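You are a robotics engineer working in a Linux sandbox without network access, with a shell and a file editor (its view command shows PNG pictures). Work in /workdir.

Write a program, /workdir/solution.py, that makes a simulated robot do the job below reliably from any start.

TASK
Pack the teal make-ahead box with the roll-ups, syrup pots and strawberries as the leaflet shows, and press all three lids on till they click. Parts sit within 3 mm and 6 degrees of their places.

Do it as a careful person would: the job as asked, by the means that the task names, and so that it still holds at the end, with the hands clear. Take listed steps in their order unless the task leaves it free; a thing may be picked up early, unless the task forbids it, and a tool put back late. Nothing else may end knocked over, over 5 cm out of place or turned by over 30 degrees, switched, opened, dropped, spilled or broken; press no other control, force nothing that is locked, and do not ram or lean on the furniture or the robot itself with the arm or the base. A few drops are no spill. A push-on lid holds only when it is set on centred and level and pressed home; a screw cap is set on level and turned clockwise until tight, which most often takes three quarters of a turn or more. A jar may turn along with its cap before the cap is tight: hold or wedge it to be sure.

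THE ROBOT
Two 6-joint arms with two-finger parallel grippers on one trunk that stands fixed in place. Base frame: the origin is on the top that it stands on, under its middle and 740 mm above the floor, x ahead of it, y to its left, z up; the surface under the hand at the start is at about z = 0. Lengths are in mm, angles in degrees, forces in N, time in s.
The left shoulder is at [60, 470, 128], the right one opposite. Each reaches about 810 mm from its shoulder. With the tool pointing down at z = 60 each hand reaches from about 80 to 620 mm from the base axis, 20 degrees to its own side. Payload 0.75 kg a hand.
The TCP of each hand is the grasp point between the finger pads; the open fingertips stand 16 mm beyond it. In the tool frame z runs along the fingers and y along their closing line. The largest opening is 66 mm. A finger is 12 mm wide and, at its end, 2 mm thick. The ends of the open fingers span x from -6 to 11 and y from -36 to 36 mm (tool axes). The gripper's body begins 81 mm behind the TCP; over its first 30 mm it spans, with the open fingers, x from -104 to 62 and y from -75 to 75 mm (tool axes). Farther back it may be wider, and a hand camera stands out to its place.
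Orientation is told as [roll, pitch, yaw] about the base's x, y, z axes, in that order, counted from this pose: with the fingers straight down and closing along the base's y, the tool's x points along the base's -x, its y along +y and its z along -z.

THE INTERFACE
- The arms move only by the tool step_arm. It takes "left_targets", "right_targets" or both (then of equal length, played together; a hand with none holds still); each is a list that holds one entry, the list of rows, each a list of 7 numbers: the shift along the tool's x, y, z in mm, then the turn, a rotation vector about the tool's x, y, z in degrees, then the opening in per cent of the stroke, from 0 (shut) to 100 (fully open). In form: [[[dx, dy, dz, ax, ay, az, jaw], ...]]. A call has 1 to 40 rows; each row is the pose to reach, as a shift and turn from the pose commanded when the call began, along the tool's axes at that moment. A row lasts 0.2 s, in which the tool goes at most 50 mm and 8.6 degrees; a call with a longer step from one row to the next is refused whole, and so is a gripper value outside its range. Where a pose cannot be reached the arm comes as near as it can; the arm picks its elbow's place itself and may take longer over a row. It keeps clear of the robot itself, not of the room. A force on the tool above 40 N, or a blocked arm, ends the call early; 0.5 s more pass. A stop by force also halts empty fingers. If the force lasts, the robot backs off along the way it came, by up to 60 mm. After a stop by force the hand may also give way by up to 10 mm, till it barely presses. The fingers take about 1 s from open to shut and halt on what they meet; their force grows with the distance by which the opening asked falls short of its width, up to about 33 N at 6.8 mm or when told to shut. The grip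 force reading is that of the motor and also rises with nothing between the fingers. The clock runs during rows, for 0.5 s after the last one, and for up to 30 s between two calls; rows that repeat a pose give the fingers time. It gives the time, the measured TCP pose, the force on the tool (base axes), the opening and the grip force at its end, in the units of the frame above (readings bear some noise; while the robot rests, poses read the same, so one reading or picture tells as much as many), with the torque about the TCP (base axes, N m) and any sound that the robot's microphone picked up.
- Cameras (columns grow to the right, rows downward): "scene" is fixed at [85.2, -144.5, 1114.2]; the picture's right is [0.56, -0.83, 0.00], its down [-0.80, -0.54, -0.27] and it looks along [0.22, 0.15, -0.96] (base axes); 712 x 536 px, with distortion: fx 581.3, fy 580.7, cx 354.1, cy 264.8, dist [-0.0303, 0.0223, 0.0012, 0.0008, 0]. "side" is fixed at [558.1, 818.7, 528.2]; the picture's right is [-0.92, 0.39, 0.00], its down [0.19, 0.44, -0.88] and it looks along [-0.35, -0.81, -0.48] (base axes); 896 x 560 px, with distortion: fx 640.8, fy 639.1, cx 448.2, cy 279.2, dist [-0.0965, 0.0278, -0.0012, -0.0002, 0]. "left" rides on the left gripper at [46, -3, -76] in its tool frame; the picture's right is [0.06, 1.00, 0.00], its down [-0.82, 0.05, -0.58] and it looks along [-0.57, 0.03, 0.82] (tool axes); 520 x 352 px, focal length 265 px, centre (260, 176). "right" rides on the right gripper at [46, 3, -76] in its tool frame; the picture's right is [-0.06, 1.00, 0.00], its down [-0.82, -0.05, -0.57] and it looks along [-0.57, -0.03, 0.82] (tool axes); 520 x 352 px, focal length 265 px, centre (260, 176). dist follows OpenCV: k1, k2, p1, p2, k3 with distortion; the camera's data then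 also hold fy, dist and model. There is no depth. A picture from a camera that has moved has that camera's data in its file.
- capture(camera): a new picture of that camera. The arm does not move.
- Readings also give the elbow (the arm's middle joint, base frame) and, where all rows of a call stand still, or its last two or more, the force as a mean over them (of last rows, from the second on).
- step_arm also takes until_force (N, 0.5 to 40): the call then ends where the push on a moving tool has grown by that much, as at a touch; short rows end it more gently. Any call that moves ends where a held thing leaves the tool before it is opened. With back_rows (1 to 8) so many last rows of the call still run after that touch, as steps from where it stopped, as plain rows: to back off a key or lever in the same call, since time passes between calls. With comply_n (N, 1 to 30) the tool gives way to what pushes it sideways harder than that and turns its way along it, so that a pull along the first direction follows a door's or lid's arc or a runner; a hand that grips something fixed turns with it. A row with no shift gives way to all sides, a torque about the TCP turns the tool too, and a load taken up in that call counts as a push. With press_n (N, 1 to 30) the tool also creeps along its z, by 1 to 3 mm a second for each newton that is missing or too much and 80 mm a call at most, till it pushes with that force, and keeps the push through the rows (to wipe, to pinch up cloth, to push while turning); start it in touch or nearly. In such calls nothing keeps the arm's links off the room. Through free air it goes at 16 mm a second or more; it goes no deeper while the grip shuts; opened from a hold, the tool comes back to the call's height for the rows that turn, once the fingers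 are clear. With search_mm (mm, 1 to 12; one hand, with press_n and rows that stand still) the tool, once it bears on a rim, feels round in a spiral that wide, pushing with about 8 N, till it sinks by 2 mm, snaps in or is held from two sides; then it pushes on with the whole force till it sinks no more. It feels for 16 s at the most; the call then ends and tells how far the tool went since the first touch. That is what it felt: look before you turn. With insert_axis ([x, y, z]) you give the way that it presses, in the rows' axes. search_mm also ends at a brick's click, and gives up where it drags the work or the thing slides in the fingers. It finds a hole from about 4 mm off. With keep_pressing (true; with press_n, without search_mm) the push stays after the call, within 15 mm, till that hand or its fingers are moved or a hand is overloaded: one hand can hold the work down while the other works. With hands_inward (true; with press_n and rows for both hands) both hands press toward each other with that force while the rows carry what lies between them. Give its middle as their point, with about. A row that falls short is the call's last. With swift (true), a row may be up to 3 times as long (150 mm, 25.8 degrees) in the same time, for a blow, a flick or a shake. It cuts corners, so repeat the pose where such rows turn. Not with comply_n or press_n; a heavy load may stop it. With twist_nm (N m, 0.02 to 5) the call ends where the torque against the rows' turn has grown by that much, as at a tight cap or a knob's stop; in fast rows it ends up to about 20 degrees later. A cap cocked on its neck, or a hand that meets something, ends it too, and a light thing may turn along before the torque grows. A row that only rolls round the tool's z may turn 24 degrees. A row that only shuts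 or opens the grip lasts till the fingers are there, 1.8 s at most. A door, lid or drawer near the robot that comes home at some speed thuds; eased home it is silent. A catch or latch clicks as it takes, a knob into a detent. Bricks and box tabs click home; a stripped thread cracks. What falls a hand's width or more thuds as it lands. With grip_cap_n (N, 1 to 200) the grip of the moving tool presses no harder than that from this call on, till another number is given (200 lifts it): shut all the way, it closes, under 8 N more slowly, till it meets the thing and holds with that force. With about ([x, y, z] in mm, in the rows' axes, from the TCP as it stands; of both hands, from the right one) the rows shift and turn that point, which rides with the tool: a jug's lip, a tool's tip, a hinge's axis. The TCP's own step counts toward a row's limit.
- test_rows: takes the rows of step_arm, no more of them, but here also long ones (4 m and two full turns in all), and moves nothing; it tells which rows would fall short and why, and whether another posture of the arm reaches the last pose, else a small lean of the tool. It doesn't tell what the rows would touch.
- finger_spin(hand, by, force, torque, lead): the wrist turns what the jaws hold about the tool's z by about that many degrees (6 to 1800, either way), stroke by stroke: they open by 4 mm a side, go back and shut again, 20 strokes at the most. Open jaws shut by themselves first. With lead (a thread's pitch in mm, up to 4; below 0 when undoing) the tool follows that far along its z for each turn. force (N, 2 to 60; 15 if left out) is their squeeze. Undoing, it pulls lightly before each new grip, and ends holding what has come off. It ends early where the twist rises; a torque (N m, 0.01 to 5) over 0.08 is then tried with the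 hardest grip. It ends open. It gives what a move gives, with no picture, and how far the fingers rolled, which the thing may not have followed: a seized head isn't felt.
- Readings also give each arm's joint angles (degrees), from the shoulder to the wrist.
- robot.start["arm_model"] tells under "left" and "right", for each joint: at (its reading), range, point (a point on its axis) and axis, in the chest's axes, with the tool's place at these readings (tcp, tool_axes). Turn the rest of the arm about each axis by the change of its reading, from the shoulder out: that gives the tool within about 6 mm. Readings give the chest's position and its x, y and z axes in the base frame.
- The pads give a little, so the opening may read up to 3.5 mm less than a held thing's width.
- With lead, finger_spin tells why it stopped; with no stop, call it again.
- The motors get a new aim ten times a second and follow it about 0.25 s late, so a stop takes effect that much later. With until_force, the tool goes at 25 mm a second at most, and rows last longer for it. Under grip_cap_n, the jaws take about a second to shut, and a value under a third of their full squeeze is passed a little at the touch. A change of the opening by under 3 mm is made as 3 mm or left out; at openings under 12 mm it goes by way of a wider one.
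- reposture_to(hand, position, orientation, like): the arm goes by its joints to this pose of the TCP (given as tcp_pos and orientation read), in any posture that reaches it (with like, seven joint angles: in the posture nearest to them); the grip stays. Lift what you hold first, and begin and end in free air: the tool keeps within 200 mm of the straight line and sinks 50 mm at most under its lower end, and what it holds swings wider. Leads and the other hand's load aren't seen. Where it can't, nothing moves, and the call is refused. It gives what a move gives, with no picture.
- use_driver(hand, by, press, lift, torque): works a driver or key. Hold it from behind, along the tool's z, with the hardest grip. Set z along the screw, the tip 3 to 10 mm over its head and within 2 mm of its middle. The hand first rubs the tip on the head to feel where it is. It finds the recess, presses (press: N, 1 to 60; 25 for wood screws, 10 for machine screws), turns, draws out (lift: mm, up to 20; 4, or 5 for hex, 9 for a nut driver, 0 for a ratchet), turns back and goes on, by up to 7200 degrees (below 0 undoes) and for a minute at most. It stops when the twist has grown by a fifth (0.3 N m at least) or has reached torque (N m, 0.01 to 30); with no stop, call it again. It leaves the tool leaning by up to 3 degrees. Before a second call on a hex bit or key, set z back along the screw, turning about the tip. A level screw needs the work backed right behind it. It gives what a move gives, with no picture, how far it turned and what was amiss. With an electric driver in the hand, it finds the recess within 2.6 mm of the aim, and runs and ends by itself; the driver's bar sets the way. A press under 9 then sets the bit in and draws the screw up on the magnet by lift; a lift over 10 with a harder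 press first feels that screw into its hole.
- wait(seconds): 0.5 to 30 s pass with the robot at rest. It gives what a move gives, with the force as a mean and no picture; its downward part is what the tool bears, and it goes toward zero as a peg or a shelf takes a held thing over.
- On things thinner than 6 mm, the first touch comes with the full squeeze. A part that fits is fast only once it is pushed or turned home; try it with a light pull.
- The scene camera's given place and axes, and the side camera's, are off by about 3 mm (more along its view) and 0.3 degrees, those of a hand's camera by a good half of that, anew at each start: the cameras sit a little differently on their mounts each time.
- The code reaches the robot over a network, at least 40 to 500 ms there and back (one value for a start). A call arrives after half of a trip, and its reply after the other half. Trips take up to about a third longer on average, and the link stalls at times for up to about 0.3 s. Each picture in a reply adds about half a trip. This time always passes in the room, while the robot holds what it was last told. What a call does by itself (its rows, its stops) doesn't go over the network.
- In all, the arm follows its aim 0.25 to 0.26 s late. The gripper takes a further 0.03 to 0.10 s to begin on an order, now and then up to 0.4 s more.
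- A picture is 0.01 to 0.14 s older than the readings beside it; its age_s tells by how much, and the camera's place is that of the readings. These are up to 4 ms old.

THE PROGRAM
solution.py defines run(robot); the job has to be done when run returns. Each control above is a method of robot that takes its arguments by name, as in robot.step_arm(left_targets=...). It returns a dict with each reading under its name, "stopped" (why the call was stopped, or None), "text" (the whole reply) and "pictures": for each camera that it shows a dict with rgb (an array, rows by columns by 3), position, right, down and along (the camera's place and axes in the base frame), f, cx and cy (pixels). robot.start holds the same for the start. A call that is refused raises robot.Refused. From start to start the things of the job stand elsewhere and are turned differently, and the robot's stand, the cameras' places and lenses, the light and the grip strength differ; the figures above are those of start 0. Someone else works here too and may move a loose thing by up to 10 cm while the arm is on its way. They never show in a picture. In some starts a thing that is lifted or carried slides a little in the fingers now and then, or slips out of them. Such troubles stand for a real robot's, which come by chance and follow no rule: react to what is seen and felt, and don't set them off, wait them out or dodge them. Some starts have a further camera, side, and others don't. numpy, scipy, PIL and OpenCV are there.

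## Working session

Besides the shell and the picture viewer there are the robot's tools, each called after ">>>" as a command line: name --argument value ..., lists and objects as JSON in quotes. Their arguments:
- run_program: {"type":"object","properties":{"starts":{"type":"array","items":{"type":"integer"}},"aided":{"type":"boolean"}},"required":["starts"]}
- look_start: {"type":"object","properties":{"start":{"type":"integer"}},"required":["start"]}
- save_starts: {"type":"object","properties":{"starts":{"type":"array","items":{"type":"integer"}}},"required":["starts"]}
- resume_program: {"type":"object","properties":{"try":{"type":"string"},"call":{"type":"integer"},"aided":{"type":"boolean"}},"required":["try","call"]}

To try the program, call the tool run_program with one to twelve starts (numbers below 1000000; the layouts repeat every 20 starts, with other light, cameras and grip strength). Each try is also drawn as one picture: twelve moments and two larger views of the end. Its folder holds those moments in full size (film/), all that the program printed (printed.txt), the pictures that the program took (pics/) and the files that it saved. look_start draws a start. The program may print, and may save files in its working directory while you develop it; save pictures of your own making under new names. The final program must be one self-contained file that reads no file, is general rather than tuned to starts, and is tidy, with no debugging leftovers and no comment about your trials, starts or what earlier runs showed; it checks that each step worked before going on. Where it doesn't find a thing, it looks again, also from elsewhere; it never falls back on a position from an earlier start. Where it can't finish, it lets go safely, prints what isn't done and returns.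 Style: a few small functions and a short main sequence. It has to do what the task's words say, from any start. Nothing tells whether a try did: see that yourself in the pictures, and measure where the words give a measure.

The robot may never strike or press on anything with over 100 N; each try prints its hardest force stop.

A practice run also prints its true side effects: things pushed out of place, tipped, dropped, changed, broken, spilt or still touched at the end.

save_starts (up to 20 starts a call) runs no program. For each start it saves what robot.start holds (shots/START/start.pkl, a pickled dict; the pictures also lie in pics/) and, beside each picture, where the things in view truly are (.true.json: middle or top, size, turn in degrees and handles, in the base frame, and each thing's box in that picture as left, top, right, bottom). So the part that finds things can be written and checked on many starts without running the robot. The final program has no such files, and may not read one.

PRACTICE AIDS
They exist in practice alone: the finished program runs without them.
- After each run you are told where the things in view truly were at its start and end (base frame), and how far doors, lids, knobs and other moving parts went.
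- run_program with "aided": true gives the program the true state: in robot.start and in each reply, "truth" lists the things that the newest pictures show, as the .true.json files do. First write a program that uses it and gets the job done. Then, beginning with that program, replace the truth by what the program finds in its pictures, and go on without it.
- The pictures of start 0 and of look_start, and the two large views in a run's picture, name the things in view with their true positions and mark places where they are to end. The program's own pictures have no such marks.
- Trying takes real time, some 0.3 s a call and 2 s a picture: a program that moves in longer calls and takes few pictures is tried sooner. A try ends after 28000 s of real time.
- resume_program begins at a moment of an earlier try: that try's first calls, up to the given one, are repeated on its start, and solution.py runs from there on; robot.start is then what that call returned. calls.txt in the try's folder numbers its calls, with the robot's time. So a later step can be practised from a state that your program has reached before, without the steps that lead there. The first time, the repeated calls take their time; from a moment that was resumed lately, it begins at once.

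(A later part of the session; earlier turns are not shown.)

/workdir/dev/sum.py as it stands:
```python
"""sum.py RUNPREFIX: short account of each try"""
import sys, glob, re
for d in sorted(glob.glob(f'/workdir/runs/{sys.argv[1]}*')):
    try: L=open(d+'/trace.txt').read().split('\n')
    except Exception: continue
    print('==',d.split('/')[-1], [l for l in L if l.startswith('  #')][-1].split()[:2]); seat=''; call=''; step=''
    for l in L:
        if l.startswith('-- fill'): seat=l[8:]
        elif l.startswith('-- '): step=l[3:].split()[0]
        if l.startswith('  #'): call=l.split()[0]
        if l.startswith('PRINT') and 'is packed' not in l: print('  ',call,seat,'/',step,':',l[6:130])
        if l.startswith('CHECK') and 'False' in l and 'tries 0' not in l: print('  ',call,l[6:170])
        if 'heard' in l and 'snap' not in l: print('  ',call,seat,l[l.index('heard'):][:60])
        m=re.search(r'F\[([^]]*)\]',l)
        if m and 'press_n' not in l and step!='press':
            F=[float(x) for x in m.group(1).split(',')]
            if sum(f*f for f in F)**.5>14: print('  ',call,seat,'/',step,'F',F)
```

>>> run_program --starts '[14,5,16,18,19,21,27,32]' --aided true

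```text
start 14: the program ran to its end; ended at 1157 s after 679 calls; force stops 0; side effects: none; picture: runs/026_start14/film.png
truly, at the start (base frame, mm): make-ahead box middle [345.0, 90.0, 28.0], turned -90.0 degrees; long divider middle [283.0, -160.0, 27.0], turned -90.0 degrees; short divider middle [243.0, -125.0, 27.0], turned -90.0 degrees; roll-up rack middle [410.0, 480.0, 24.0], turned -90.0 degrees; french toast roll-up middle [484.0, 325.0, 22.0], turned -90.0 degrees; french toast roll-up middle [428.0, 325.0, 22.0], turned -90.0 degrees; french toast roll-up middle [372.0, 325.0, 22.0], turned -90.0 degrees; french toast roll-up middle [316.0, 325.0, 22.0], turned -90.0 degrees; syrup pot middle [260.0, 510.0, 21.0], turned -90.0 degrees; garnish strawberry middle [253.0, 360.0, 21.0], turned -90.0 degrees; syrup pot middle [260.0, 435.0, 21.0], turned -90.0 degrees; garnish strawberry middle [253.0, 285.0, 21.0], turned -90.0 degrees; syrup pot lid middle [74.0, -246.0, 5.0], turned 179.0 degrees; syrup pot lid middle [255.0, -325.0, 9.0], turned -90.0 degrees; make-ahead box lid middle [415.0, -215.0, 18.0], turned -90.0 degrees; roll-up tray middle [365.0, 395.0, 9.0], turned -90.0 degrees
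truly, at the end (base frame, mm): make-ahead box middle [198.0, 77.0, 28.0], turned -89.0 degrees; long divider middle [198.0, 70.0, 27.0], turned 1.0 degrees; short divider middle [199.0, 16.0, 27.0], turned -88.0 degrees; roll-up rack middle [196.0, 131.0, 24.0], turned -88.0 degrees; french toast roll-up middle [221.0, 131.0, 21.0], turned -88.0 degrees; french toast roll-up middle [169.0, 129.0, 21.0], turned -88.0 degrees; french toast roll-up middle [259.0, 132.0, 21.0], turned -88.0 degrees; french toast roll-up middle [131.0, 130.0, 21.0], turned -88.0 degrees; syrup pot middle [248.0, -4.0, 21.0], turned -167.0 degrees; garnish strawberry middle [151.0, 39.0, 20.0], turned -17.0 degrees; syrup pot middle [154.0, -6.0, 21.0], turned -148.0 degrees; garnish strawberry middle [245.0, 41.0, 20.0], turned 1.0 degrees; syrup pot lid middle [248.0, -4.0, 35.0], turned -180.0 degrees; syrup pot lid middle [154.0, -6.0, 35.0], turned -44.0 degrees; make-ahead box lid middle [198.0, 77.0, 63.0], turned -89.0 degrees; roll-up tray middle [365.0, 395.0, 9.0], turned -90.0 degrees
Setback: the long divider does not go in
Setback: the short divider does not go in
Setback: stopped in row 6 (left hand): the held thing left the tool; the commanded pose is now the measured one
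Setback: stopped in row 5 (right hand): the held thing left the tool; the commanded pose is now the measured one
The box is packed and its three lids have clicked.

start 5: the program ran to its end; ended at 947 s after 612 calls; force stops 0; side effects: none; picture: runs/026_start5/film.png
truly, at the start (base frame, mm): make-ahead box middle [294.0, -12.0, 28.0], turned -5.0 degrees; long divider middle [283.0, -260.0, 27.0], turned -90.0 degrees; short divider middle [243.0, -225.0, 27.0], turned -90.0 degrees; roll-up rack middle [410.0, 380.0, 24.0], turned -90.0 degrees; french toast roll-up middle [485.0, 254.0, 22.0], turned 108.0 degrees; french toast roll-up middle [430.0, 225.0, 22.0], turned -90.0 degrees; french toast roll-up middle [374.0, 225.0, 22.0], turned -90.0 degrees; french toast roll-up middle [318.0, 225.0, 22.0], turned -90.0 degrees; syrup pot middle [260.0, 410.0, 21.0], turned -90.0 degrees; garnish strawberry middle [253.0, 260.0, 21.0], turned -90.0 degrees; syrup pot middle [260.0, 335.0, 21.0], turned -90.0 degrees; garnish strawberry middle [253.0, 185.0, 21.0], turned -90.0 degrees; syrup pot lid middle [112.0, -308.0, 5.0], turned -100.0 degrees; syrup pot lid middle [255.0, -425.0, 9.0], turned -90.0 degrees; make-ahead box lid middle [415.0, -315.0, 18.0], turned -90.0 degrees; roll-up tray middle [365.0, 295.0, 9.0], turned -90.0 degrees
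truly, at the end (base frame, mm): make-ahead box middle [197.0, 11.0, 28.0], turned -91.0 degrees; long divider middle [197.0, 3.0, 27.0], turned -1.0 degrees; short divider middle [196.0, -49.0, 27.0], turned -91.0 degrees; roll-up rack middle [198.0, 66.0, 24.0], turned -91.0 degrees; french toast roll-up middle [223.0, 66.0, 21.0], turned 89.0 degrees; french toast roll-up middle [172.0, 66.0, 21.0], turned -92.0 degrees; french toast roll-up middle [262.0, 66.0, 21.0], turned -91.0 degrees; french toast roll-up middle [135.0, 67.0, 21.0], turned -91.0 degrees; syrup pot middle [244.0, -72.0, 21.0], turned -130.0 degrees; garnish strawberry middle [151.0, -25.0, 20.0], turned 2.0 degrees; syrup pot middle [150.0, -71.0, 21.0], turned -134.0 degrees; garnish strawberry middle [245.0, -26.0, 20.0], turned 0.0 degrees; syrup pot lid middle [244.0, -72.0, 35.0], turned -55.0 degrees; syrup pot lid middle [150.0, -71.0, 35.0], turned -29.0 degrees; make-ahead box lid middle [197.0, 11.0, 62.0], turned -91.0 degrees; box lid tray middle [365.0, -315.0, 8.0], turned -90.0 degrees
Setback: stopped in row 7 (left hand): the held thing left the tool; the commanded pose is now the measured one
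The box is packed and its three lids have clicked.

start 16: the program ran to its end; ended at 861 s after 518 calls; force stops 0; side effects: none; picture: runs/026_start16/film.png
truly, at the start (base frame, mm): make-ahead box middle [338.0, 88.0, 28.0], turned -96.0 degrees; long divider middle [283.0, -160.0, 27.0], turned -90.0 degrees; short divider middle [243.0, -125.0, 27.0], turned -90.0 degrees; roll-up rack middle [410.0, 480.0, 24.0], turned -90.0 degrees; french toast roll-up middle [484.0, 325.0, 22.0], turned -90.0 degrees; french toast roll-up middle [428.0, 325.0, 22.0], turned -90.0 degrees; french toast roll-up middle [372.0, 325.0, 22.0], turned -90.0 degrees; french toast roll-up middle [316.0, 325.0, 22.0], turned -90.0 degrees; syrup pot middle [281.0, 517.0, 21.0], turned -117.0 degrees; garnish strawberry middle [253.0, 360.0, 21.0], turned -90.0 degrees; syrup pot middle [260.0, 435.0, 21.0], turned -90.0 degrees; garnish strawberry middle [253.0, 285.0, 21.0], turned -90.0 degrees; syrup pot lid middle [75.0, -299.0, 5.0], turned -66.0 degrees; syrup pot lid middle [247.0, -334.0, 9.0], turned -33.0 degrees; make-ahead box lid middle [415.0, -215.0, 18.0], turned -90.0 degrees; roll-up tray middle [365.0, 395.0, 9.0], turned -90.0 degrees
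truly, at the end (base frame, mm): make-ahead box middle [253.0, 84.0, 28.0], turned -90.0 degrees; long divider middle [252.0, 76.0, 27.0], turned 0.0 degrees; short divider middle [253.0, 23.0, 27.0], turned -90.0 degrees; roll-up rack middle [253.0, 139.0, 24.0], turned -90.0 degrees; french toast roll-up middle [278.0, 140.0, 21.0], turned -90.0 degrees; french toast roll-up middle [226.0, 140.0, 21.0], turned -90.0 degrees; french toast roll-up middle [318.0, 139.0, 21.0], turned -90.0 degrees; french toast roll-up middle [188.0, 141.0, 21.0], turned -90.0 degrees; syrup pot middle [206.0, 2.0, 21.0], turned 168.0 degrees; garnish strawberry middle [253.0, 360.0, 21.0], turned -90.0 degrees; syrup pot middle [300.0, 2.0, 21.0], turned -137.0 degrees; garnish strawberry middle [301.0, 140.0, 39.0], turned -64.0 degrees; syrup pot lid middle [206.0, 2.0, 35.0], turned 112.0 degrees; syrup pot lid middle [300.0, 2.0, 36.0], turned 11.0 degrees; make-ahead box lid middle [415.0, -215.0, 18.0], turned -90.0 degrees; roll-up tray middle [365.0, 395.0, 9.0], turned -90.0 degrees
Setback: the box is not where it was
Setback: the long divider does not go in
Setback: the pot lid is not where it was
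Setback: stopped in row 15 (left hand): the held thing left the tool; the commanded pose is now the measured one
Stopped: the strawberry is nowhere to be seen
Not done: strawberry, strawberry, box lid

start 18: the program ran to its end; ended at 534 s after 318 calls; force stops 0; side effects: none; picture: runs/026_start18/film.png
truly, at the start (base frame, mm): make-ahead box middle [339.0, 92.0, 28.0], turned 7.0 degrees; long divider middle [162.0, -201.0, 23.0], turned -113.0 degrees; short divider middle [243.0, -125.0, 27.0], turned -90.0 degrees; roll-up rack middle [410.0, 480.0, 24.0], turned -90.0 degrees; french toast roll-up middle [484.0, 325.0, 22.0], turned -90.0 degrees; french toast roll-up middle [428.0, 325.0, 22.0], turned -90.0 degrees; french toast roll-up middle [372.0, 325.0, 22.0], turned -90.0 degrees; french toast roll-up middle [316.0, 325.0, 22.0], turned -90.0 degrees; syrup pot middle [260.0, 510.0, 21.0], turned -90.0 degrees; garnish strawberry middle [253.0, 360.0, 21.0], turned -90.0 degrees; syrup pot middle [260.0, 435.0, 21.0], turned -90.0 degrees; garnish strawberry middle [253.0, 285.0, 21.0], turned -90.0 degrees; syrup pot lid middle [245.0, -245.0, 9.0], turned -90.0 degrees; syrup pot lid middle [255.0, -325.0, 9.0], turned -90.0 degrees; make-ahead box lid middle [415.0, -215.0, 18.0], turned -90.0 degrees; roll-up tray middle [365.0, 395.0, 9.0], turned -90.0 degrees
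truly, at the end (base frame, mm): make-ahead box middle [195.0, 74.0, 28.0], turned -90.0 degrees; long divider middle [194.0, 66.0, 27.0], turned 0.0 degrees; short divider middle [194.0, 13.0, 27.0], turned -90.0 degrees; roll-up rack middle [195.0, 130.0, 24.0], turned 90.0 degrees; french toast roll-up middle [168.0, 131.0, 21.0], turned -90.0 degrees; french toast roll-up middle [220.0, 130.0, 21.0], turned -90.0 degrees; french toast roll-up middle [131.0, 128.0, 21.0], turned -90.0 degrees; french toast roll-up middle [259.0, 132.0, 21.0], turned -90.0 degrees; syrup pot middle [260.0, 510.0, 21.0], turned -90.0 degrees; garnish strawberry middle [253.0, 360.0, 21.0], turned -90.0 degrees; syrup pot middle [260.0, 435.0, 21.0], turned -90.0 degrees; garnish strawberry middle [253.0, 285.0, 21.0], turned -90.0 degrees; syrup pot lid middle [245.0, -245.0, 9.0], turned -90.0 degrees; syrup pot lid middle [255.0, -325.0, 9.0], turned -90.0 degrees; make-ahead box lid middle [415.0, -215.0, 18.0], turned -90.0 degrees; roll-up tray middle [365.0, 395.0, 9.0], turned -90.0 degrees
Stopped: the syrup pot is nowhere to be seen
Not done: syrup pot, syrup pot, pot lid, pot lid, strawberry, strawberry, box lid

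start 19: the program ran to its end; ended at 848 s after 575 calls; force stops 0; side effects: none; picture: runs/026_start19/film.png
truly, at the start (base frame, mm): make-ahead box middle [299.0, -30.0, 28.0], turned 3.0 degrees; long divider middle [283.0, -260.0, 27.0], turned -90.0 degrees; short divider middle [243.0, -225.0, 27.0], turned -90.0 degrees; roll-up rack middle [410.0, 380.0, 24.0], turned -90.0 degrees; french toast roll-up middle [484.0, 225.0, 22.0], turned -90.0 degrees; french toast roll-up middle [428.0, 225.0, 22.0], turned -90.0 degrees; french toast roll-up middle [372.0, 225.0, 22.0], turned -90.0 degrees; french toast roll-up middle [316.0, 225.0, 22.0], turned -90.0 degrees; syrup pot middle [260.0, 410.0, 21.0], turned -90.0 degrees; garnish strawberry middle [253.0, 260.0, 21.0], turned -90.0 degrees; syrup pot middle [260.0, 335.0, 21.0], turned -90.0 degrees; garnish strawberry middle [253.0, 185.0, 21.0], turned -90.0 degrees; syrup pot lid middle [94.0, -338.0, 5.0], turned -48.0 degrees; syrup pot lid middle [255.0, -425.0, 9.0], turned -90.0 degrees; make-ahead box lid middle [415.0, -315.0, 18.0], turned -90.0 degrees; roll-up tray middle [365.0, 295.0, 9.0], turned -90.0 degrees
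truly, at the end (base frame, mm): make-ahead box middle [187.0, 4.0, 28.0], turned -91.0 degrees; long divider middle [187.0, -3.0, 27.0], turned -1.0 degrees; short divider middle [186.0, -55.0, 27.0], turned -90.0 degrees; roll-up rack middle [189.0, 59.0, 24.0], turned -91.0 degrees; french toast roll-up middle [214.0, 59.0, 21.0], turned -91.0 degrees; french toast roll-up middle [163.0, 60.0, 21.0], turned -91.0 degrees; french toast roll-up middle [252.0, 60.0, 21.0], turned -91.0 degrees; french toast roll-up middle [124.0, 59.0, 21.0], turned -91.0 degrees; syrup pot middle [139.0, -77.0, 21.0], turned -150.0 degrees; garnish strawberry middle [140.0, -31.0, 20.0], turned -1.0 degrees; syrup pot middle [234.0, -79.0, 21.0], turned -135.0 degrees; garnish strawberry middle [233.0, -33.0, 20.0], turned -2.0 degrees; syrup pot lid middle [234.0, -78.0, 36.0], turned 12.0 degrees; syrup pot lid middle [139.0, -77.0, 35.0], turned -30.0 degrees; make-ahead box lid middle [187.0, 4.0, 62.0], turned -91.0 degrees; box lid tray middle [365.0, -315.0, 8.0], turned -90.0 degrees
The box is packed and its three lids have clicked.

start 21: the program ran to its end; ended at 930 s after 589 calls; force stops 0; side effects: none; picture: runs/026_start21/film.png
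truly, at the start (base frame, mm): make-ahead box middle [362.0, -19.0, 28.0], turned -93.0 degrees; long divider middle [130.0, -268.0, 23.0], turned -130.0 degrees; short divider middle [243.0, -225.0, 27.0], turned -90.0 degrees; roll-up rack middle [410.0, 380.0, 24.0], turned -90.0 degrees; french toast roll-up middle [484.0, 225.0, 22.0], turned -90.0 degrees; french toast roll-up middle [428.0, 225.0, 22.0], turned -90.0 degrees; french toast roll-up middle [372.0, 225.0, 22.0], turned -90.0 degrees; french toast roll-up middle [316.0, 225.0, 22.0], turned -90.0 degrees; syrup pot middle [240.0, 425.0, 21.0], turned 82.0 degrees; garnish strawberry middle [253.0, 260.0, 21.0], turned -90.0 degrees; syrup pot middle [260.0, 335.0, 21.0], turned -90.0 degrees; garnish strawberry middle [253.0, 185.0, 21.0], turned -90.0 degrees; syrup pot lid middle [245.0, -345.0, 9.0], turned -90.0 degrees; syrup pot lid middle [261.0, -447.0, 9.0], turned 12.0 degrees; make-ahead box lid middle [415.0, -315.0, 18.0], turned -90.0 degrees; roll-up tray middle [365.0, 295.0, 9.0], turned -90.0 degrees
truly, at the end (base frame, mm): make-ahead box middle [192.0, 2.0, 28.0], turned -90.0 degrees; long divider middle [192.0, -6.0, 27.0], turned 180.0 degrees; short divider middle [192.0, -58.0, 27.0], turned -90.0 degrees; roll-up rack middle [193.0, 56.0, 24.0], turned -90.0 degrees; french toast roll-up middle [219.0, 55.0, 21.0], turned -90.0 degrees; french toast roll-up middle [166.0, 56.0, 21.0], turned -90.0 degrees; french toast roll-up middle [258.0, 56.0, 21.0], turned -90.0 degrees; french toast roll-up middle [128.0, 56.0, 21.0], turned -90.0 degrees; syrup pot middle [146.0, -81.0, 21.0], turned 21.0 degrees; garnish strawberry middle [146.0, -37.0, 20.0], turned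 0.0 degrees; syrup pot middle [240.0, -82.0, 21.0], turned -135.0 degrees; garnish strawberry middle [239.0, -36.0, 20.0], turned 0.0 degrees; syrup pot lid middle [240.0, -82.0, 36.0], turned -30.0 degrees; syrup pot lid middle [146.0, -80.0, 36.0], turned 54.0 degrees; make-ahead box lid middle [192.0, 2.0, 62.0], turned -90.0 degrees; box lid tray middle [365.0, -315.0, 8.0], turned -90.0 degrees
Setback: the box is not where it was
The box is packed and its three lids have clicked.

start 27: the program ran to its end; ended at 761 s after 409 calls; force stops 0; side effects: none; picture: runs/026_start27/film.png
truly, at the start (base frame, mm): make-ahead box middle [305.0, 90.0, 28.0], turned -14.0 degrees; long divider middle [283.0, -160.0, 27.0], turned -90.0 degrees; short divider middle [243.0, -125.0, 27.0], turned -90.0 degrees; roll-up rack middle [400.0, 482.0, 24.0], turned -89.0 degrees; french toast roll-up middle [476.0, 328.0, 22.0], turned -89.0 degrees; french toast roll-up middle [420.0, 327.0, 22.0], turned -89.0 degrees; french toast roll-up middle [365.0, 326.0, 22.0], turned -89.0 degrees; french toast roll-up middle [309.0, 325.0, 22.0], turned -89.0 degrees; syrup pot middle [258.0, 528.0, 21.0], turned 100.0 degrees; garnish strawberry middle [245.0, 359.0, 21.0], turned -89.0 degrees; syrup pot middle [265.0, 439.0, 21.0], turned 130.0 degrees; garnish strawberry middle [246.0, 284.0, 21.0], turned -89.0 degrees; syrup pot lid middle [113.0, -170.0, 5.0], turned -68.0 degrees; syrup pot lid middle [276.0, -324.0, 9.0], turned 73.0 degrees; make-ahead box lid middle [415.0, -215.0, 18.0], turned -90.0 degrees; box lid tray middle [365.0, -215.0, 8.0], turned -90.0 degrees
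truly, at the end (base frame, mm): make-ahead box middle [198.0, 58.0, 28.0], turned -78.0 degrees; long divider middle [199.0, 50.0, 27.0], turned -167.0 degrees; short divider middle [211.0, -2.0, 27.0], turned -77.0 degrees; roll-up rack middle [187.0, 112.0, 24.0], turned -77.0 degrees; french toast roll-up middle [211.0, 118.0, 21.0], turned -77.0 degrees; french toast roll-up middle [161.0, 107.0, 21.0], turned -77.0 degrees; french toast roll-up middle [249.0, 126.0, 21.0], turned -78.0 degrees; french toast roll-up middle [124.0, 98.0, 21.0], turned -77.0 degrees; syrup pot middle [258.0, 528.0, 21.0], turned 100.0 degrees; garnish strawberry middle [245.0, 359.0, 21.0], turned -89.0 degrees; syrup pot middle [262.0, -13.0, 21.0], turned 82.0 degrees; garnish strawberry middle [246.0, 284.0, 21.0], turned -89.0 degrees; syrup pot lid middle [113.0, -170.0, 5.0], turned -68.0 degrees; syrup pot lid middle [277.0, -326.0, 9.0], turned 73.0 degrees; make-ahead box lid middle [415.0, -216.0, 18.0], turned -90.0 degrees; roll-up tray middle [357.0, 396.0, 9.0], turned -89.0 degrees
Setback: the long divider does not go in
Setback: the rack is not where it was
Stopped: the syrup pot is nowhere to be seen
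Not done: syrup pot, pot lid, pot lid, strawberry, strawberry, box lid

start 32: the program ran to its end; ended at 558 s after 327 calls; force stops 0; side effects: none; picture: runs/026_start32/film.png
truly, at the start (base frame, mm): make-ahead box middle [266.0, -34.0, 28.0], turned -7.0 degrees; long divider middle [283.0, -260.0, 27.0], turned -90.0 degrees; short divider middle [243.0, -225.0, 27.0], turned -90.0 degrees; roll-up rack middle [410.0, 380.0, 24.0], turned -90.0 degrees; french toast roll-up middle [484.0, 225.0, 22.0], turned -90.0 degrees; french toast roll-up middle [428.0, 225.0, 22.0], turned -90.0 degrees; french toast roll-up middle [372.0, 225.0, 22.0], turned -90.0 degrees; french toast roll-up middle [316.0, 225.0, 22.0], turned -90.0 degrees; syrup pot middle [260.0, 410.0, 21.0], turned -90.0 degrees; garnish strawberry middle [253.0, 260.0, 21.0], turned -90.0 degrees; syrup pot middle [260.0, 335.0, 21.0], turned -90.0 degrees; garnish strawberry middle [253.0, 185.0, 21.0], turned -90.0 degrees; syrup pot lid middle [135.0, -312.0, 5.0], turned -47.0 degrees; syrup pot lid middle [255.0, -425.0, 9.0], turned -90.0 degrees; make-ahead box lid middle [415.0, -315.0, 18.0], turned -90.0 degrees; roll-up tray middle [365.0, 295.0, 9.0], turned -90.0 degrees
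truly, at the end (base frame, mm): make-ahead box middle [196.0, -3.0, 28.0], turned -90.0 degrees; long divider middle [196.0, -11.0, 27.0], turned -180.0 degrees; short divider middle [196.0, -63.0, 27.0], turned -90.0 degrees; roll-up rack middle [196.0, 52.0, 24.0], turned -90.0 degrees; french toast roll-up middle [221.0, 52.0, 21.0], turned -90.0 degrees; french toast roll-up middle [169.0, 52.0, 21.0], turned -90.0 degrees; french toast roll-up middle [261.0, 53.0, 21.0], turned -90.0 degrees; french toast roll-up middle [132.0, 52.0, 21.0], turned -89.0 degrees; syrup pot middle [260.0, 410.0, 21.0], turned -90.0 degrees; garnish strawberry middle [253.0, 260.0, 21.0], turned -90.0 degrees; syrup pot middle [260.0, 335.0, 21.0], turned -90.0 degrees; garnish strawberry middle [253.0, 185.0, 21.0], turned -90.0 degrees; syrup pot lid middle [135.0, -312.0, 5.0], turned -47.0 degrees; syrup pot lid middle [255.0, -425.0, 9.0], turned -90.0 degrees; make-ahead box lid middle [415.0, -315.0, 18.0], turned -90.0 degrees; box lid tray middle [365.0, -315.0, 8.0], turned -90.0 degrees
Setback: the short divider is not where it was
Stopped: the syrup pot is nowhere to be seen
Not done: syrup pot, syrup pot, pot lid, pot lid, strawberry, strawberry, box lid
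```

```bash
cd /workdir && python3 dev/sum.py 026 | cut -c1-170 | grep -v "tries 1 rel" ; for s in 18 27 32; do grep -E 'SOUGHT syrup' runs/026_start$s/trace.txt | grep -o -E '^LOOK [0-9]+ #[0-9]+ [a-z]+|SOUGHT syrup[^;]*' | tr '\n' ' '; echo; done
```

```text
== 026_start14 ['#679', 't=1157']
   #89 long divider / insert : Setback: the long divider does not go in
   #165 short divider / insert : Setback: the short divider does not go in
   #588 strawberry / carry : Setback: stopped in row 6 (left hand): the held thing left the tool; the commanded pose is now the measured one
   #637 box lid / carry : Setback: stopped in row 5 (right hand): the held thing left the tool; the commanded pose is now the measured one
== 026_start16 ['#518', 't=861']
   #68 long divider / carry : Setback: the box is not where it was
   #96 long divider / insert : Setback: the long divider does not go in
   #405 pot lid / approach : Setback: the pot lid is not where it was
   #492 strawberry / carry : Setback: stopped in row 15 (left hand): the held thing left the tool; the commanded pose is now the measured one
   #515 strawberry / recover : Stopped: the strawberry is nowhere to be seen
   #518 strawberry / recover : Not done: strawberry, strawberry, box lid
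== 026_start18 ['#318', 't=534']
   #315 syrup pot / approach : Stopped: the syrup pot is nowhere to be seen
   #318 syrup pot / approach : Not done: syrup pot, syrup pot, pot lid, pot lid, strawberry, strawberry, box lid
== 026_start19 ['#575', 't=848']
== 026_start21 ['#589', 't=930']
   #27 box / approach : Setback: the box is not where it was
== 026_start27 ['#409', 't=761']
   #113 long divider / insert : Setback: the long divider does not go in
   #182 rack / approach : Setback: the rack is not where it was
   #406 syrup pot / approach : Stopped: the syrup pot is nowhere to be seen
   #409 syrup pot / approach : Not done: syrup pot, pot lid, pot lid, strawberry, strawberry, box lid
== 026_start32 ['#327', 't=558']
   #93 short divider / approach : Setback: the short divider is not where it was
   #324 syrup pot / approach : Stopped: the syrup pot is nowhere to be seen
   #327 syrup pot / approach : Not done: syrup pot, syrup pot, pot lid, pot lid, strawberry, strawberry, box lid
== 026_start5 ['#612', 't=947']
   #140 rack / carry : Setback: stopped in row 7 (left hand): the held thing left the tool; the commanded pose is now the measured one
   #216 rack False offset [2.75 0.7  0.57] tries 2 rel [  -2.6   -0.9    0.4    0.3   -0.2 -179.5] TRUE in box (-56.0 -1.0 4.0 | 1.0 tilt 0.0) 0
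   #222 rack False offset [2.65 0.67 0.55] tries 2 rel [  -2.5   -0.7    0.3    0.3   -0.2 -179.5] TRUE in box (-56.0 -1.0 4.0 | 1.0 tilt 0.0) 0
LOOK 1 #5 scene SOUGHT syrup pot MISSING SOUGHT syrup pot MISSING LOOK 113 #297 right SOUGHT syrup pot MISSING LOOK 114 #300 scene SOUGHT syrup pot MISSING LOOK 115 #302 right SOUGHT syrup pot MISSING LOOK 116 #304 left SOUGHT syrup pot MISSING LOOK 117 #306 right SOUGHT syrup pot MISSING LOOK 118 #308 left SOUGHT syrup pot MISSING LOOK 119 #310 right SOUGHT syrup pot MISSING LOOK 120 #312 left SOUGHT syrup pot MISSING LOOK 121 #314 right SOUGHT syrup pot MISSING LOOK 122 #316 left SOUGHT syrup pot MISSING 
LOOK 1 #5 scene SOUGHT syrup pot (266.7 445.0 4.3 | 0.0 tilt 0.0) SOUGHT syrup pot MISSING LOOK 157 #388 left SOUGHT syrup pot MISSING LOOK 158 #391 scene SOUGHT syrup pot MISSING LOOK 159 #393 right SOUGHT syrup pot MISSING LOOK 160 #395 left SOUGHT syrup pot MISSING LOOK 161 #397 right SOUGHT syrup pot MISSING LOOK 162 #399 left SOUGHT syrup pot MISSING LOOK 163 #401 right SOUGHT syrup pot MISSING LOOK 164 #403 left SOUGHT syrup pot MISSING LOOK 165 #405 right SOUGHT syrup pot MISSING LOOK 166 #407 left SOUGHT syrup pot MISSING 
LOOK 1 #5 scene SOUGHT syrup pot MISSING SOUGHT syrup pot MISSING LOOK 116 #306 left SOUGHT syrup pot MISSING LOOK 117 #309 scene SOUGHT syrup pot MISSING LOOK 118 #311 right SOUGHT syrup pot MISSING LOOK 119 #313 left SOUGHT syrup pot MISSING LOOK 120 #315 right SOUGHT syrup pot MISSING LOOK 121 #317 left SOUGHT syrup pot MISSING LOOK 122 #319 right SOUGHT syrup pot MISSING LOOK 123 #321 left SOUGHT syrup pot MISSING LOOK 124 #323 right SOUGHT syrup pot MISSING LOOK 125 #325 left SOUGHT syrup pot MISSING 
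```

```bash
cd /workdir; wc -l dev/src/*.py; cat dev/src/a_geometry.py dev/src/b_vision.py
```

```text
  170 dev/src/a_geometry.py
  190 dev/src/b_vision.py
  194 dev/src/c_parts.py
   70 dev/src/d_belief.py
  229 dev/src/e_arm.py
  192 dev/src/f_room.py
  426 dev/src/g_job.py
 1471 total
"""Packs the make-ahead box as its leaflet shows and presses the three lids on.

The scene camera finds the things; the hand cameras measure them by matching
outlines of known shapes. The same pictures calibrate the arms, whose motor
readings are some degrees off. Lengths are in mm, angles in degrees.
"""
from collections import namedtuple
from dataclasses import dataclass
from functools import lru_cache
from itertools import product

import cv2
import numpy as np
from numpy.linalg import inv, norm
from scipy import ndimage
from scipy.linalg import block_diag
from scipy.spatial import ConvexHull
from scipy.spatial.transform import Rotation


# ---------------------------------------------------------------- geometry

def pose(place=(0, 0, 0), turn=(0, 0, 0)):
    """A 4 x 4 pose from a place and a rotation vector."""
    T = np.eye(4)
    T[:3, :3] = cv2.Rodrigues(np.radians(np.asarray(turn, float)))[0]
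    T[:3, 3] = place
    return T


def level(x=0, y=0, z=0, yaw=0):
    return pose((x, y, z), (0, 0, yaw))


def twist(T):
    """The place and the rotation vector of a pose, as six numbers."""
    return np.r_[T[:3, 3], Rotation.from_matrix(T[:3, :3]).as_rotvec(degrees=True)]


def nudged(T, step):
    return T @ pose(step[:3], step[3:])


DOWN = pose(turn=(0, 180, 0))


def raised(T, height):
    return level(z=height) @ T


def adjoint(T):
    """Turns small steps of the frame T into steps of the frame that T is told in."""
    R = T[:3, :3]
    return np.block([[R, np.radians(np.cross(T[:3, 3], R, axisb=0, axisc=0))], [0 * R, R]])


def heading(T):
    return np.degrees(np.arctan2(T[1, 0], T[0, 0]))


def upright(T, z=None):
    """The level pose with the same place and heading, or else at this height."""
    return level(T[0, 3], T[1, 3], T[2, 3] if z is None else z, heading(T))


def apart(A, B):
    """The distance between two poses, seen from above."""
    return norm(A[:2, 3] - B[:2, 3])


def wrap(angle, period=360):
    return (angle + period / 2) % period - period / 2


def carried(T, points):
    return np.asarray(points, float) @ T[:3, :3].T + T[:3, 3]


def variances(*spreads):
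    return np.diag(np.square(np.array(spreads, float)))


def block(xs, ys, zs):
    return np.array([(x, y, z) for x in xs for y in ys for z in zs], float)


def lathe(profile, sides=32):
    """The corners of a round solid from its (radius, height) profile."""
    a = np.arange(sides) * 2 * np.pi / sides
    return np.vstack([np.c_[r * np.cos(a), r * np.sin(a), np.full(sides, z)] for r, z in profile])


def rounded(x, y, radius, profile, steps=3):
    """Copies of an (outset, height) profile round a rectangle with round corners."""
    out, z = np.array(profile, float).T
    loop = []
    for k, (sx, sy) in enumerate([(1, 1), (-1, 1), (-1, -1), (1, -1)]):
        for a in (k + np.linspace(0, 1, steps + 1)) * np.pi / 2:
            loop.append(np.c_[sx * (x - radius) + (radius + out) * np.cos(a),
                              sy * (y - radius) + (radius + out) * np.sin(a), z])
    return loop


def wall(loop):
    """The convex pieces between neighbouring profiles of a closed loop."""
    return [np.r_[a, b] for a, b in zip(loop, loop[1:] + loop[:1]) if norm(a - b) > 1e-6]


class Shape:
    """A union of convex solids, with sample points along its edges."""

    def __init__(self, solids, spacing=3.0):
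        hulls = [ConvexHull(points) for points in solids]
        self.corners = [h.points[h.vertices] for h in hulls]
        self.planes = [np.unique(h.equations.round(5), axis=0) for h in hulls]
        every = np.vstack(self.corners)
        self.bounds = block(*zip(every.min(0), every.max(0)))
        samples = []
        for k, hull in enumerate(hulls):
            rows = self._edge_samples(hull, spacing)
            for planes in self.planes[:k] + self.planes[k + 1:]:
                rows = rows[(rows[:, :3] @ planes[:, :3].T + planes[:, 3]).max(1) > 0.02]
            samples.append(rows)
        samples = np.vstack(samples)
        self.points, self.along, self.face_a, self.face_b = np.split(samples[:, :12], 4, axis=1)
        self.length, self.broad_a, self.broad_b = samples[:, 12], samples[:, 13] > 20, samples[:, 14] > 20
        self.sharp = (self.face_a * self.face_b).sum(1) < 0.6

    @staticmethod
    def _edge_samples(hull, spacing):
        rows, normals = [], hull.equations[:, :3]
        for i, triangle in enumerate(hull.simplices):
            for corner, j in enumerate(hull.neighbors[i]):
                if j > i and normals[i] @ normals[j] < 0.9999:
                    a, b = hull.points[np.delete(triangle, corner)]
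                    size = norm(b - a)
                    n = max(1, round(size / spacing))
                    breadths = norm(np.cross(hull.points[hull.simplices[[i, j]]] - a, b - a), axis=2).max(1) / size
                    rows += [[*(a + (b - a) * (m + 0.5) / n), *(b - a) / size,
                              *normals[i], *normals[j], size / n, *breadths] for m in range(n)]
        return np.array(rows)

    @staticmethod
    def _near(seen, rays, grow):
        """Which rays pass through the rectangle round these points of a camera's frame."""
        if seen[:, 2].min() < 5:
            return np.full(len(rays), seen[:, 2].max() > 5)
        flat, margin = seen[:, :2] / seen[:, 2:], (2 * abs(grow) + 0.1) / seen[:, 2].min()
        return ((rays[:, :2] > flat.min(0) - margin) & (rays[:, :2] < flat.max(0) + margin)).all(1)

    def depth(self, T, rays, grow=0.0):
        """How deep the rays (x, y, 1) of a camera go before they meet the shape at T."""
        depth, back = np.full(len(rays), np.inf), inv(T)
        if not self._near(carried(T, self.bounds), rays, grow).any():
            return depth
        origin, ways = back[:3, 3], rays @ back[:3, :3].T
        for corners, planes in zip(self.corners, self.planes):
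            near = self._near(carried(T, corners), rays, grow)
            if near.any():
                slope = ways[near] @ planes[:, :3].T + 1e-12
                t = -(planes[:, :3] @ origin + planes[:, 3] - grow) / slope
                enter, leave = np.where(slope < 0, t, 0).max(1), np.where(slope > 0, t, np.inf).min(1)
                depth[near] = np.minimum(depth[near], np.where(enter < leave, enter, np.inf))
        return depth

    def gap(self, points):
        """About how far the nearest of these points is from the shape, up to 15; negative inside."""
        low, high = self.bounds[0] - 15, self.bounds[-1] + 15
        points = points[((points > low) & (points < high)).all(1)]
        return min((points @ planes[:, :3].T + planes[:, 3]).max(1).min(initial=15) for planes in self.planes)


# ---------------------------------------------------------------- pictures

GRAZE = 0.3
WOOD = np.array([190, 152, 110])
WOOD_RANGE = ((18, 46), (0.25, 0.58), (60, 252))


def in_range(image, bounds):
    """From 0 to 1: whether colours lie within soft bounds of hue, saturation and value."""
    hsv = cv2.cvtColor(image.astype(np.float32), cv2.COLOR_RGB2HSV)
    hsv[..., 0] = (hsv[..., 0] + 60) % 360 - 60
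    low, high = np.array(bounds, float).T
    return np.clip(np.minimum(hsv - low, high - hsv) / (4, 0.12, 50) + 0.5, 0, 1).prod(-1)


class View:
    """A picture without distortion."""

    def __init__(self, picture):
        rgb = picture["rgb"]
        self.focal = picture["f"]
        self.centre = np.array([picture["cx"], picture["cy"]]) - 0.5
        if picture.get("dist") is not None:
            u, v = self.centre
            given = np.array([[self.focal, 0, u], [0, picture["fy"], v], [0, 0, 1]])
            ideal = np.array([[self.focal, 0, u], [0, self.focal, v], [0, 0, 1]])
            rgb = cv2.undistort(rgb, given, np.array(picture["dist"], float), None, ideal)
        self.image = cv2.GaussianBlur(rgb.astype(np.float32), (0, 0), 0.6)
        self.size = np.array(rgb.shape[1::-1])
        turn = Rotation.from_matrix(np.c_[picture["right"], picture["down"], picture["along"]])
        self.told_pose = pose(picture["position"], turn.as_rotvec(degrees=True))

    def pixels(self, points):
        return points[..., :2] / points[..., 2:] * self.focal + self.centre

    def rays(self, pixels):
        return np.c_[(pixels - self.centre) / self.focal, np.ones(len(pixels))]

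    def holds(self, pixels):
        return ((pixels > 3) & (pixels < self.size - 4)).all(-1)

    def colours(self, pixels):
        return cv2.remap(self.image, pixels.astype(np.float32), None, cv2.INTER_LINEAR,
                         borderMode=cv2.BORDER_REPLICATE)

    def likeness(self, bounds):
        """How well each pixel lies in a colour range, with the table top as a white card."""
        wood = in_range(self.image, WOOD_RANGE) > 0.5
        gain = WOOD / np.median(self.image[wood], axis=0) if wood.mean() > 0.03 else 1
        return in_range(self.image * gain, bounds)


class Outline:
    """The edges of a shape that a view shows, given the shape's pose T in the camera."""

    def __init__(self, view, shape, T, covers=()):
        points, turn = carried(T, shape.points), T[:3, :3]
        rays = points @ turn / norm(points, axis=1, keepdims=True)
        a, b = -(shape.face_a * rays).sum(1), -(shape.face_b * rays).sum(1)
        drawn = np.where(shape.sharp, (a > 0) | (b > 0), a * b < 0)
        # A broad face at a grazing angle mirrors what lies beyond it, so its far edge does not show.
        mirror = (np.maximum(a, b) < GRAZE) & np.where(a > b, shape.broad_a, shape.broad_b)
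        i = np.flatnonzero(drawn & ~mirror & (points[:, 2] > 20))
        i = i[view.holds(view.pixels(points[i]))]
        for cover, place, grow in [*covers, (shape, T, -0.1)]:
            i = i[cover.depth(place, points[i] / points[i, 2:], grow) > points[i, 2] - 0.3]
        points, self.index = points[i], i
        self.pixels, self.play = view.pixels(points), 0.3 * view.focal / points[:, 2]
        step = view.pixels(points + 0.1 * shape.along[i] @ turn.T) - self.pixels + 1e-9
        self.tangent = step / norm(step, axis=1, keepdims=True)
        self.normal = self.tangent @ [[0, 1], [-1, 0]]
        inside = [np.isfinite(shape.depth(T, view.rays(self.pixels + s * self.normal))) for s in (0.6, -0.6)]
        self.normal[inside[0]] *= -1
        self.outer = inside[0] != inside[1]
        self.weight = np.minimum(10 * norm(step, axis=1) * shape.length[i], 6) * np.where(self.outer, 1, 0.3)
        pull = np.c_[self.normal, -(self.normal * points[:, :2]).sum(1) / points[:, 2]]
        pull = pull * view.focal / points[:, 2:] @ turn
        self.slopes = np.c_[pull, np.radians(np.cross(shape.points[i], pull))]

    def evidence(self, view, tint, reach):
        """Where edges cross each sample's normal, and how much each looks like the shape's."""
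        steps = np.arange(-2 * reach - 6, 2 * reach + 7) / 2
        line = self.pixels[:, None] + steps[:, None] * self.normal[:, None]
        strips = [view.colours(line + s * self.tangent[:, None]) for s in (-1, 0, 1)]
        colour = sum(strips) / 3
        scale = ndimage.uniform_filter1d(colour.mean(2), 9, axis=1) + 40
        change = norm(np.roll(colour, -1, 1) - np.roll(colour, 1, 1), axis=2) / scale
        sideways = norm(strips[2] - strips[0], axis=2) / scale / 2
        before, after = np.roll(change, 1, 1), np.roll(change, -1, 1)
        peak = (change > before) & (change >= after) & (abs(steps) <= reach)
        offset = steps + peak * 0.25 * (before - after) / np.minimum(before - 2 * change + after, -1e-6)
        hue = tint(colour)
        drop = np.clip(np.roll(hue, 4, 1) - np.roll(hue, -4, 1), -0.2, 0.8)
        likeness = np.where(self.outer[:, None], 0.2 + drop, 0.6)
        return offset, peak * likeness * change ** 2 / (change ** 2 + 4 * sideways ** 2 + 0.04 ** 2)


def best_guess(outline, strength, doubt, reach):
    """The step of pose, among those that the doubt allows, that lays most samples on edges."""
    random = np.random.default_rng(0)
    rows, middle = np.arange(len(strength))[:, None], strength.shape[1] // 2
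    mean, spread, firmness = np.zeros(6), doubt, inv(doubt)
    for blur in np.geomspace(max(reach / 5, 1.5), 0.8, 6):
        field = np.minimum(ndimage.gaussian_filter1d(strength, 2 * blur, axis=1) * 5 * blur, 1)
        guesses = random.multivariate_normal(mean, spread, 600, check_valid="ignore")
        columns = np.clip(np.rint(2 * outline.slopes @ guesses.T).astype(int) + middle, 0, 2 * middle)
        score = 0.1 * outline.weight @ field[rows, columns] - 0.5 * (guesses @ firmness * guesses).sum(1)
        best = guesses[np.argsort(score)[-30:]]
        mean, spread = best[-8:].mean(0), 1.5 * np.cov(best.T)
    return mean


Fit = namedtuple("Fit", "pose information pull share score length surprise")


def match(view, shape, tint, T, doubt, covers=()):
    """Lays a shape on its edges, starting from T with the covariance doubt.

    Gives the pose, the information and the pull that the edges have on it, and how much
    they confirm of the silhouette (share) and of the whole length of edges in view (score);
    None if little is in view.
    """
    expected, firmness = T, inv(doubt)
    for stage in range(4):
        outline = Outline(view, shape, T, covers)
        if outline.weight.sum() < 25:
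            return None
        J = outline.slopes
        if stage == 0:
            reach = int(np.clip(3 * np.sqrt(np.percentile((J @ doubt * J).sum(1), 80)), 3, 60))
            T = nudged(T, best_guess(outline, outline.evidence(view, tint, reach)[1], doubt, reach))
            continue
        offset, strength = outline.evidence(view, tint, 7)
        step, so_far = np.zeros(6), twist(inv(expected) @ T)
        for blur in np.geomspace(2.5 / stage, 0.6, 6):
            miss, width = offset - (J @ step)[:, None], np.hypot(blur, outline.play)
            vote = strength * np.exp(-0.5 * (miss / width[:, None]) ** 2)
            total = vote.sum(1)
            weight = outline.weight * total / (total + 0.15) / (15 * width ** 2)
            information = J.T @ (J * weight[:, None])
            pull = J.T @ (weight * (vote * miss).sum(1) / (total + 1e-9))
            step += np.linalg.solve(information + firmness, pull - firmness @ (so_far + step))
        T = nudged(T, step)
    confirmed = np.minimum(total / np.where(outline.outer, 0.6, 0.45), 1)
    share, score = (np.average(confirmed, weights=outline.weight * k + 1e-6) for k in (outline.outer, 1))
    shift = twist(inv(expected) @ T)
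    return Fit(T, information, firmness @ shift, share, score, outline.weight.sum(), shift @ firmness @ shift)


CELL = 2.5
TABLE = np.stack(np.meshgrid(np.arange(-40, 600, CELL), np.arange(-620, 660, CELL), indexing="ij"), -1)


def footprint(solids, yaw):
    """A pattern that is positive under the solids and negative round them."""
    corners = [carried(level(yaw=yaw), solid)[:, 1::-1] / CELL for solid in solids]
    half = int(abs(np.vstack(corners)).max()) + 7

    def filled(groups):
        mask = np.zeros((2 * half + 1, 2 * half + 1), np.uint8)
        for points in groups:
            cv2.fillConvexPoly(mask, cv2.convexHull(np.rint((points + half) * 8).astype(np.int32)), 1, shift=3)
        return mask

    inside, distance = filled(corners), ndimage.distance_transform_edt(1 - filled([np.vstack(corners)]))
    round_it = (distance > 1) & (distance < 5)
    return (inside / inside.sum() - round_it / round_it.sum()).astype(np.float32)


def likely_places(view, camera, kind):
    """Where a kind of thing stands out in its colour: (x, y, yaw), the likeliest first."""
    solids = kind.solids[:kind.coloured]
    corners = np.vstack(solids)
    layers = np.dstack([kind.tint(view.image), view.likeness(kind.colour)]).astype(np.float32)
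    plan = np.zeros(TABLE.shape, np.float32)
    for z in np.linspace(corners[:, 2].min(), corners[:, 2].max(), 5)[2:] + 3 - kind.bottom:
        seen = carried(inv(camera), np.dstack([TABLE, np.full(TABLE.shape[:2], z)]))
        pixels = view.pixels(np.maximum(seen, (-np.inf, -np.inf, 1))).astype(np.float32)
        plan += cv2.remap(layers, pixels, None, cv2.INTER_LINEAR, borderMode=cv2.BORDER_REPLICATE) / 3
    plan[..., 1] *= view.holds(pixels) & (TABLE[..., 0] < 540)
    yaws = [0] if len(kind.turns) > 2 else np.arange(0, 180, np.degrees(5 / abs(corners[:, :2]).max()))
    patterns = [footprint(solids, yaw) for yaw in yaws]
    scores = np.array([cv2.filter2D(plan.sum(-1), -1, pattern) * cv2.filter2D(plan[..., 1], -1, pattern.clip(0))
                       for pattern in patterns])
    best, room = scores.max(0), max(13, int(np.ptp(corners[:, :2], axis=0).min() / CELL))
    peaks = np.argwhere((best == ndimage.maximum_filter(best, room)) & (best > 0.04))
    peaks = sorted(map(tuple, peaks), key=lambda cell: -best[cell])[:kind.count + 6]
    return [(*TABLE[i, j], yaws[scores[:, i, j].argmax()] + twin) for i, j in peaks for twin in kind.twins]
```

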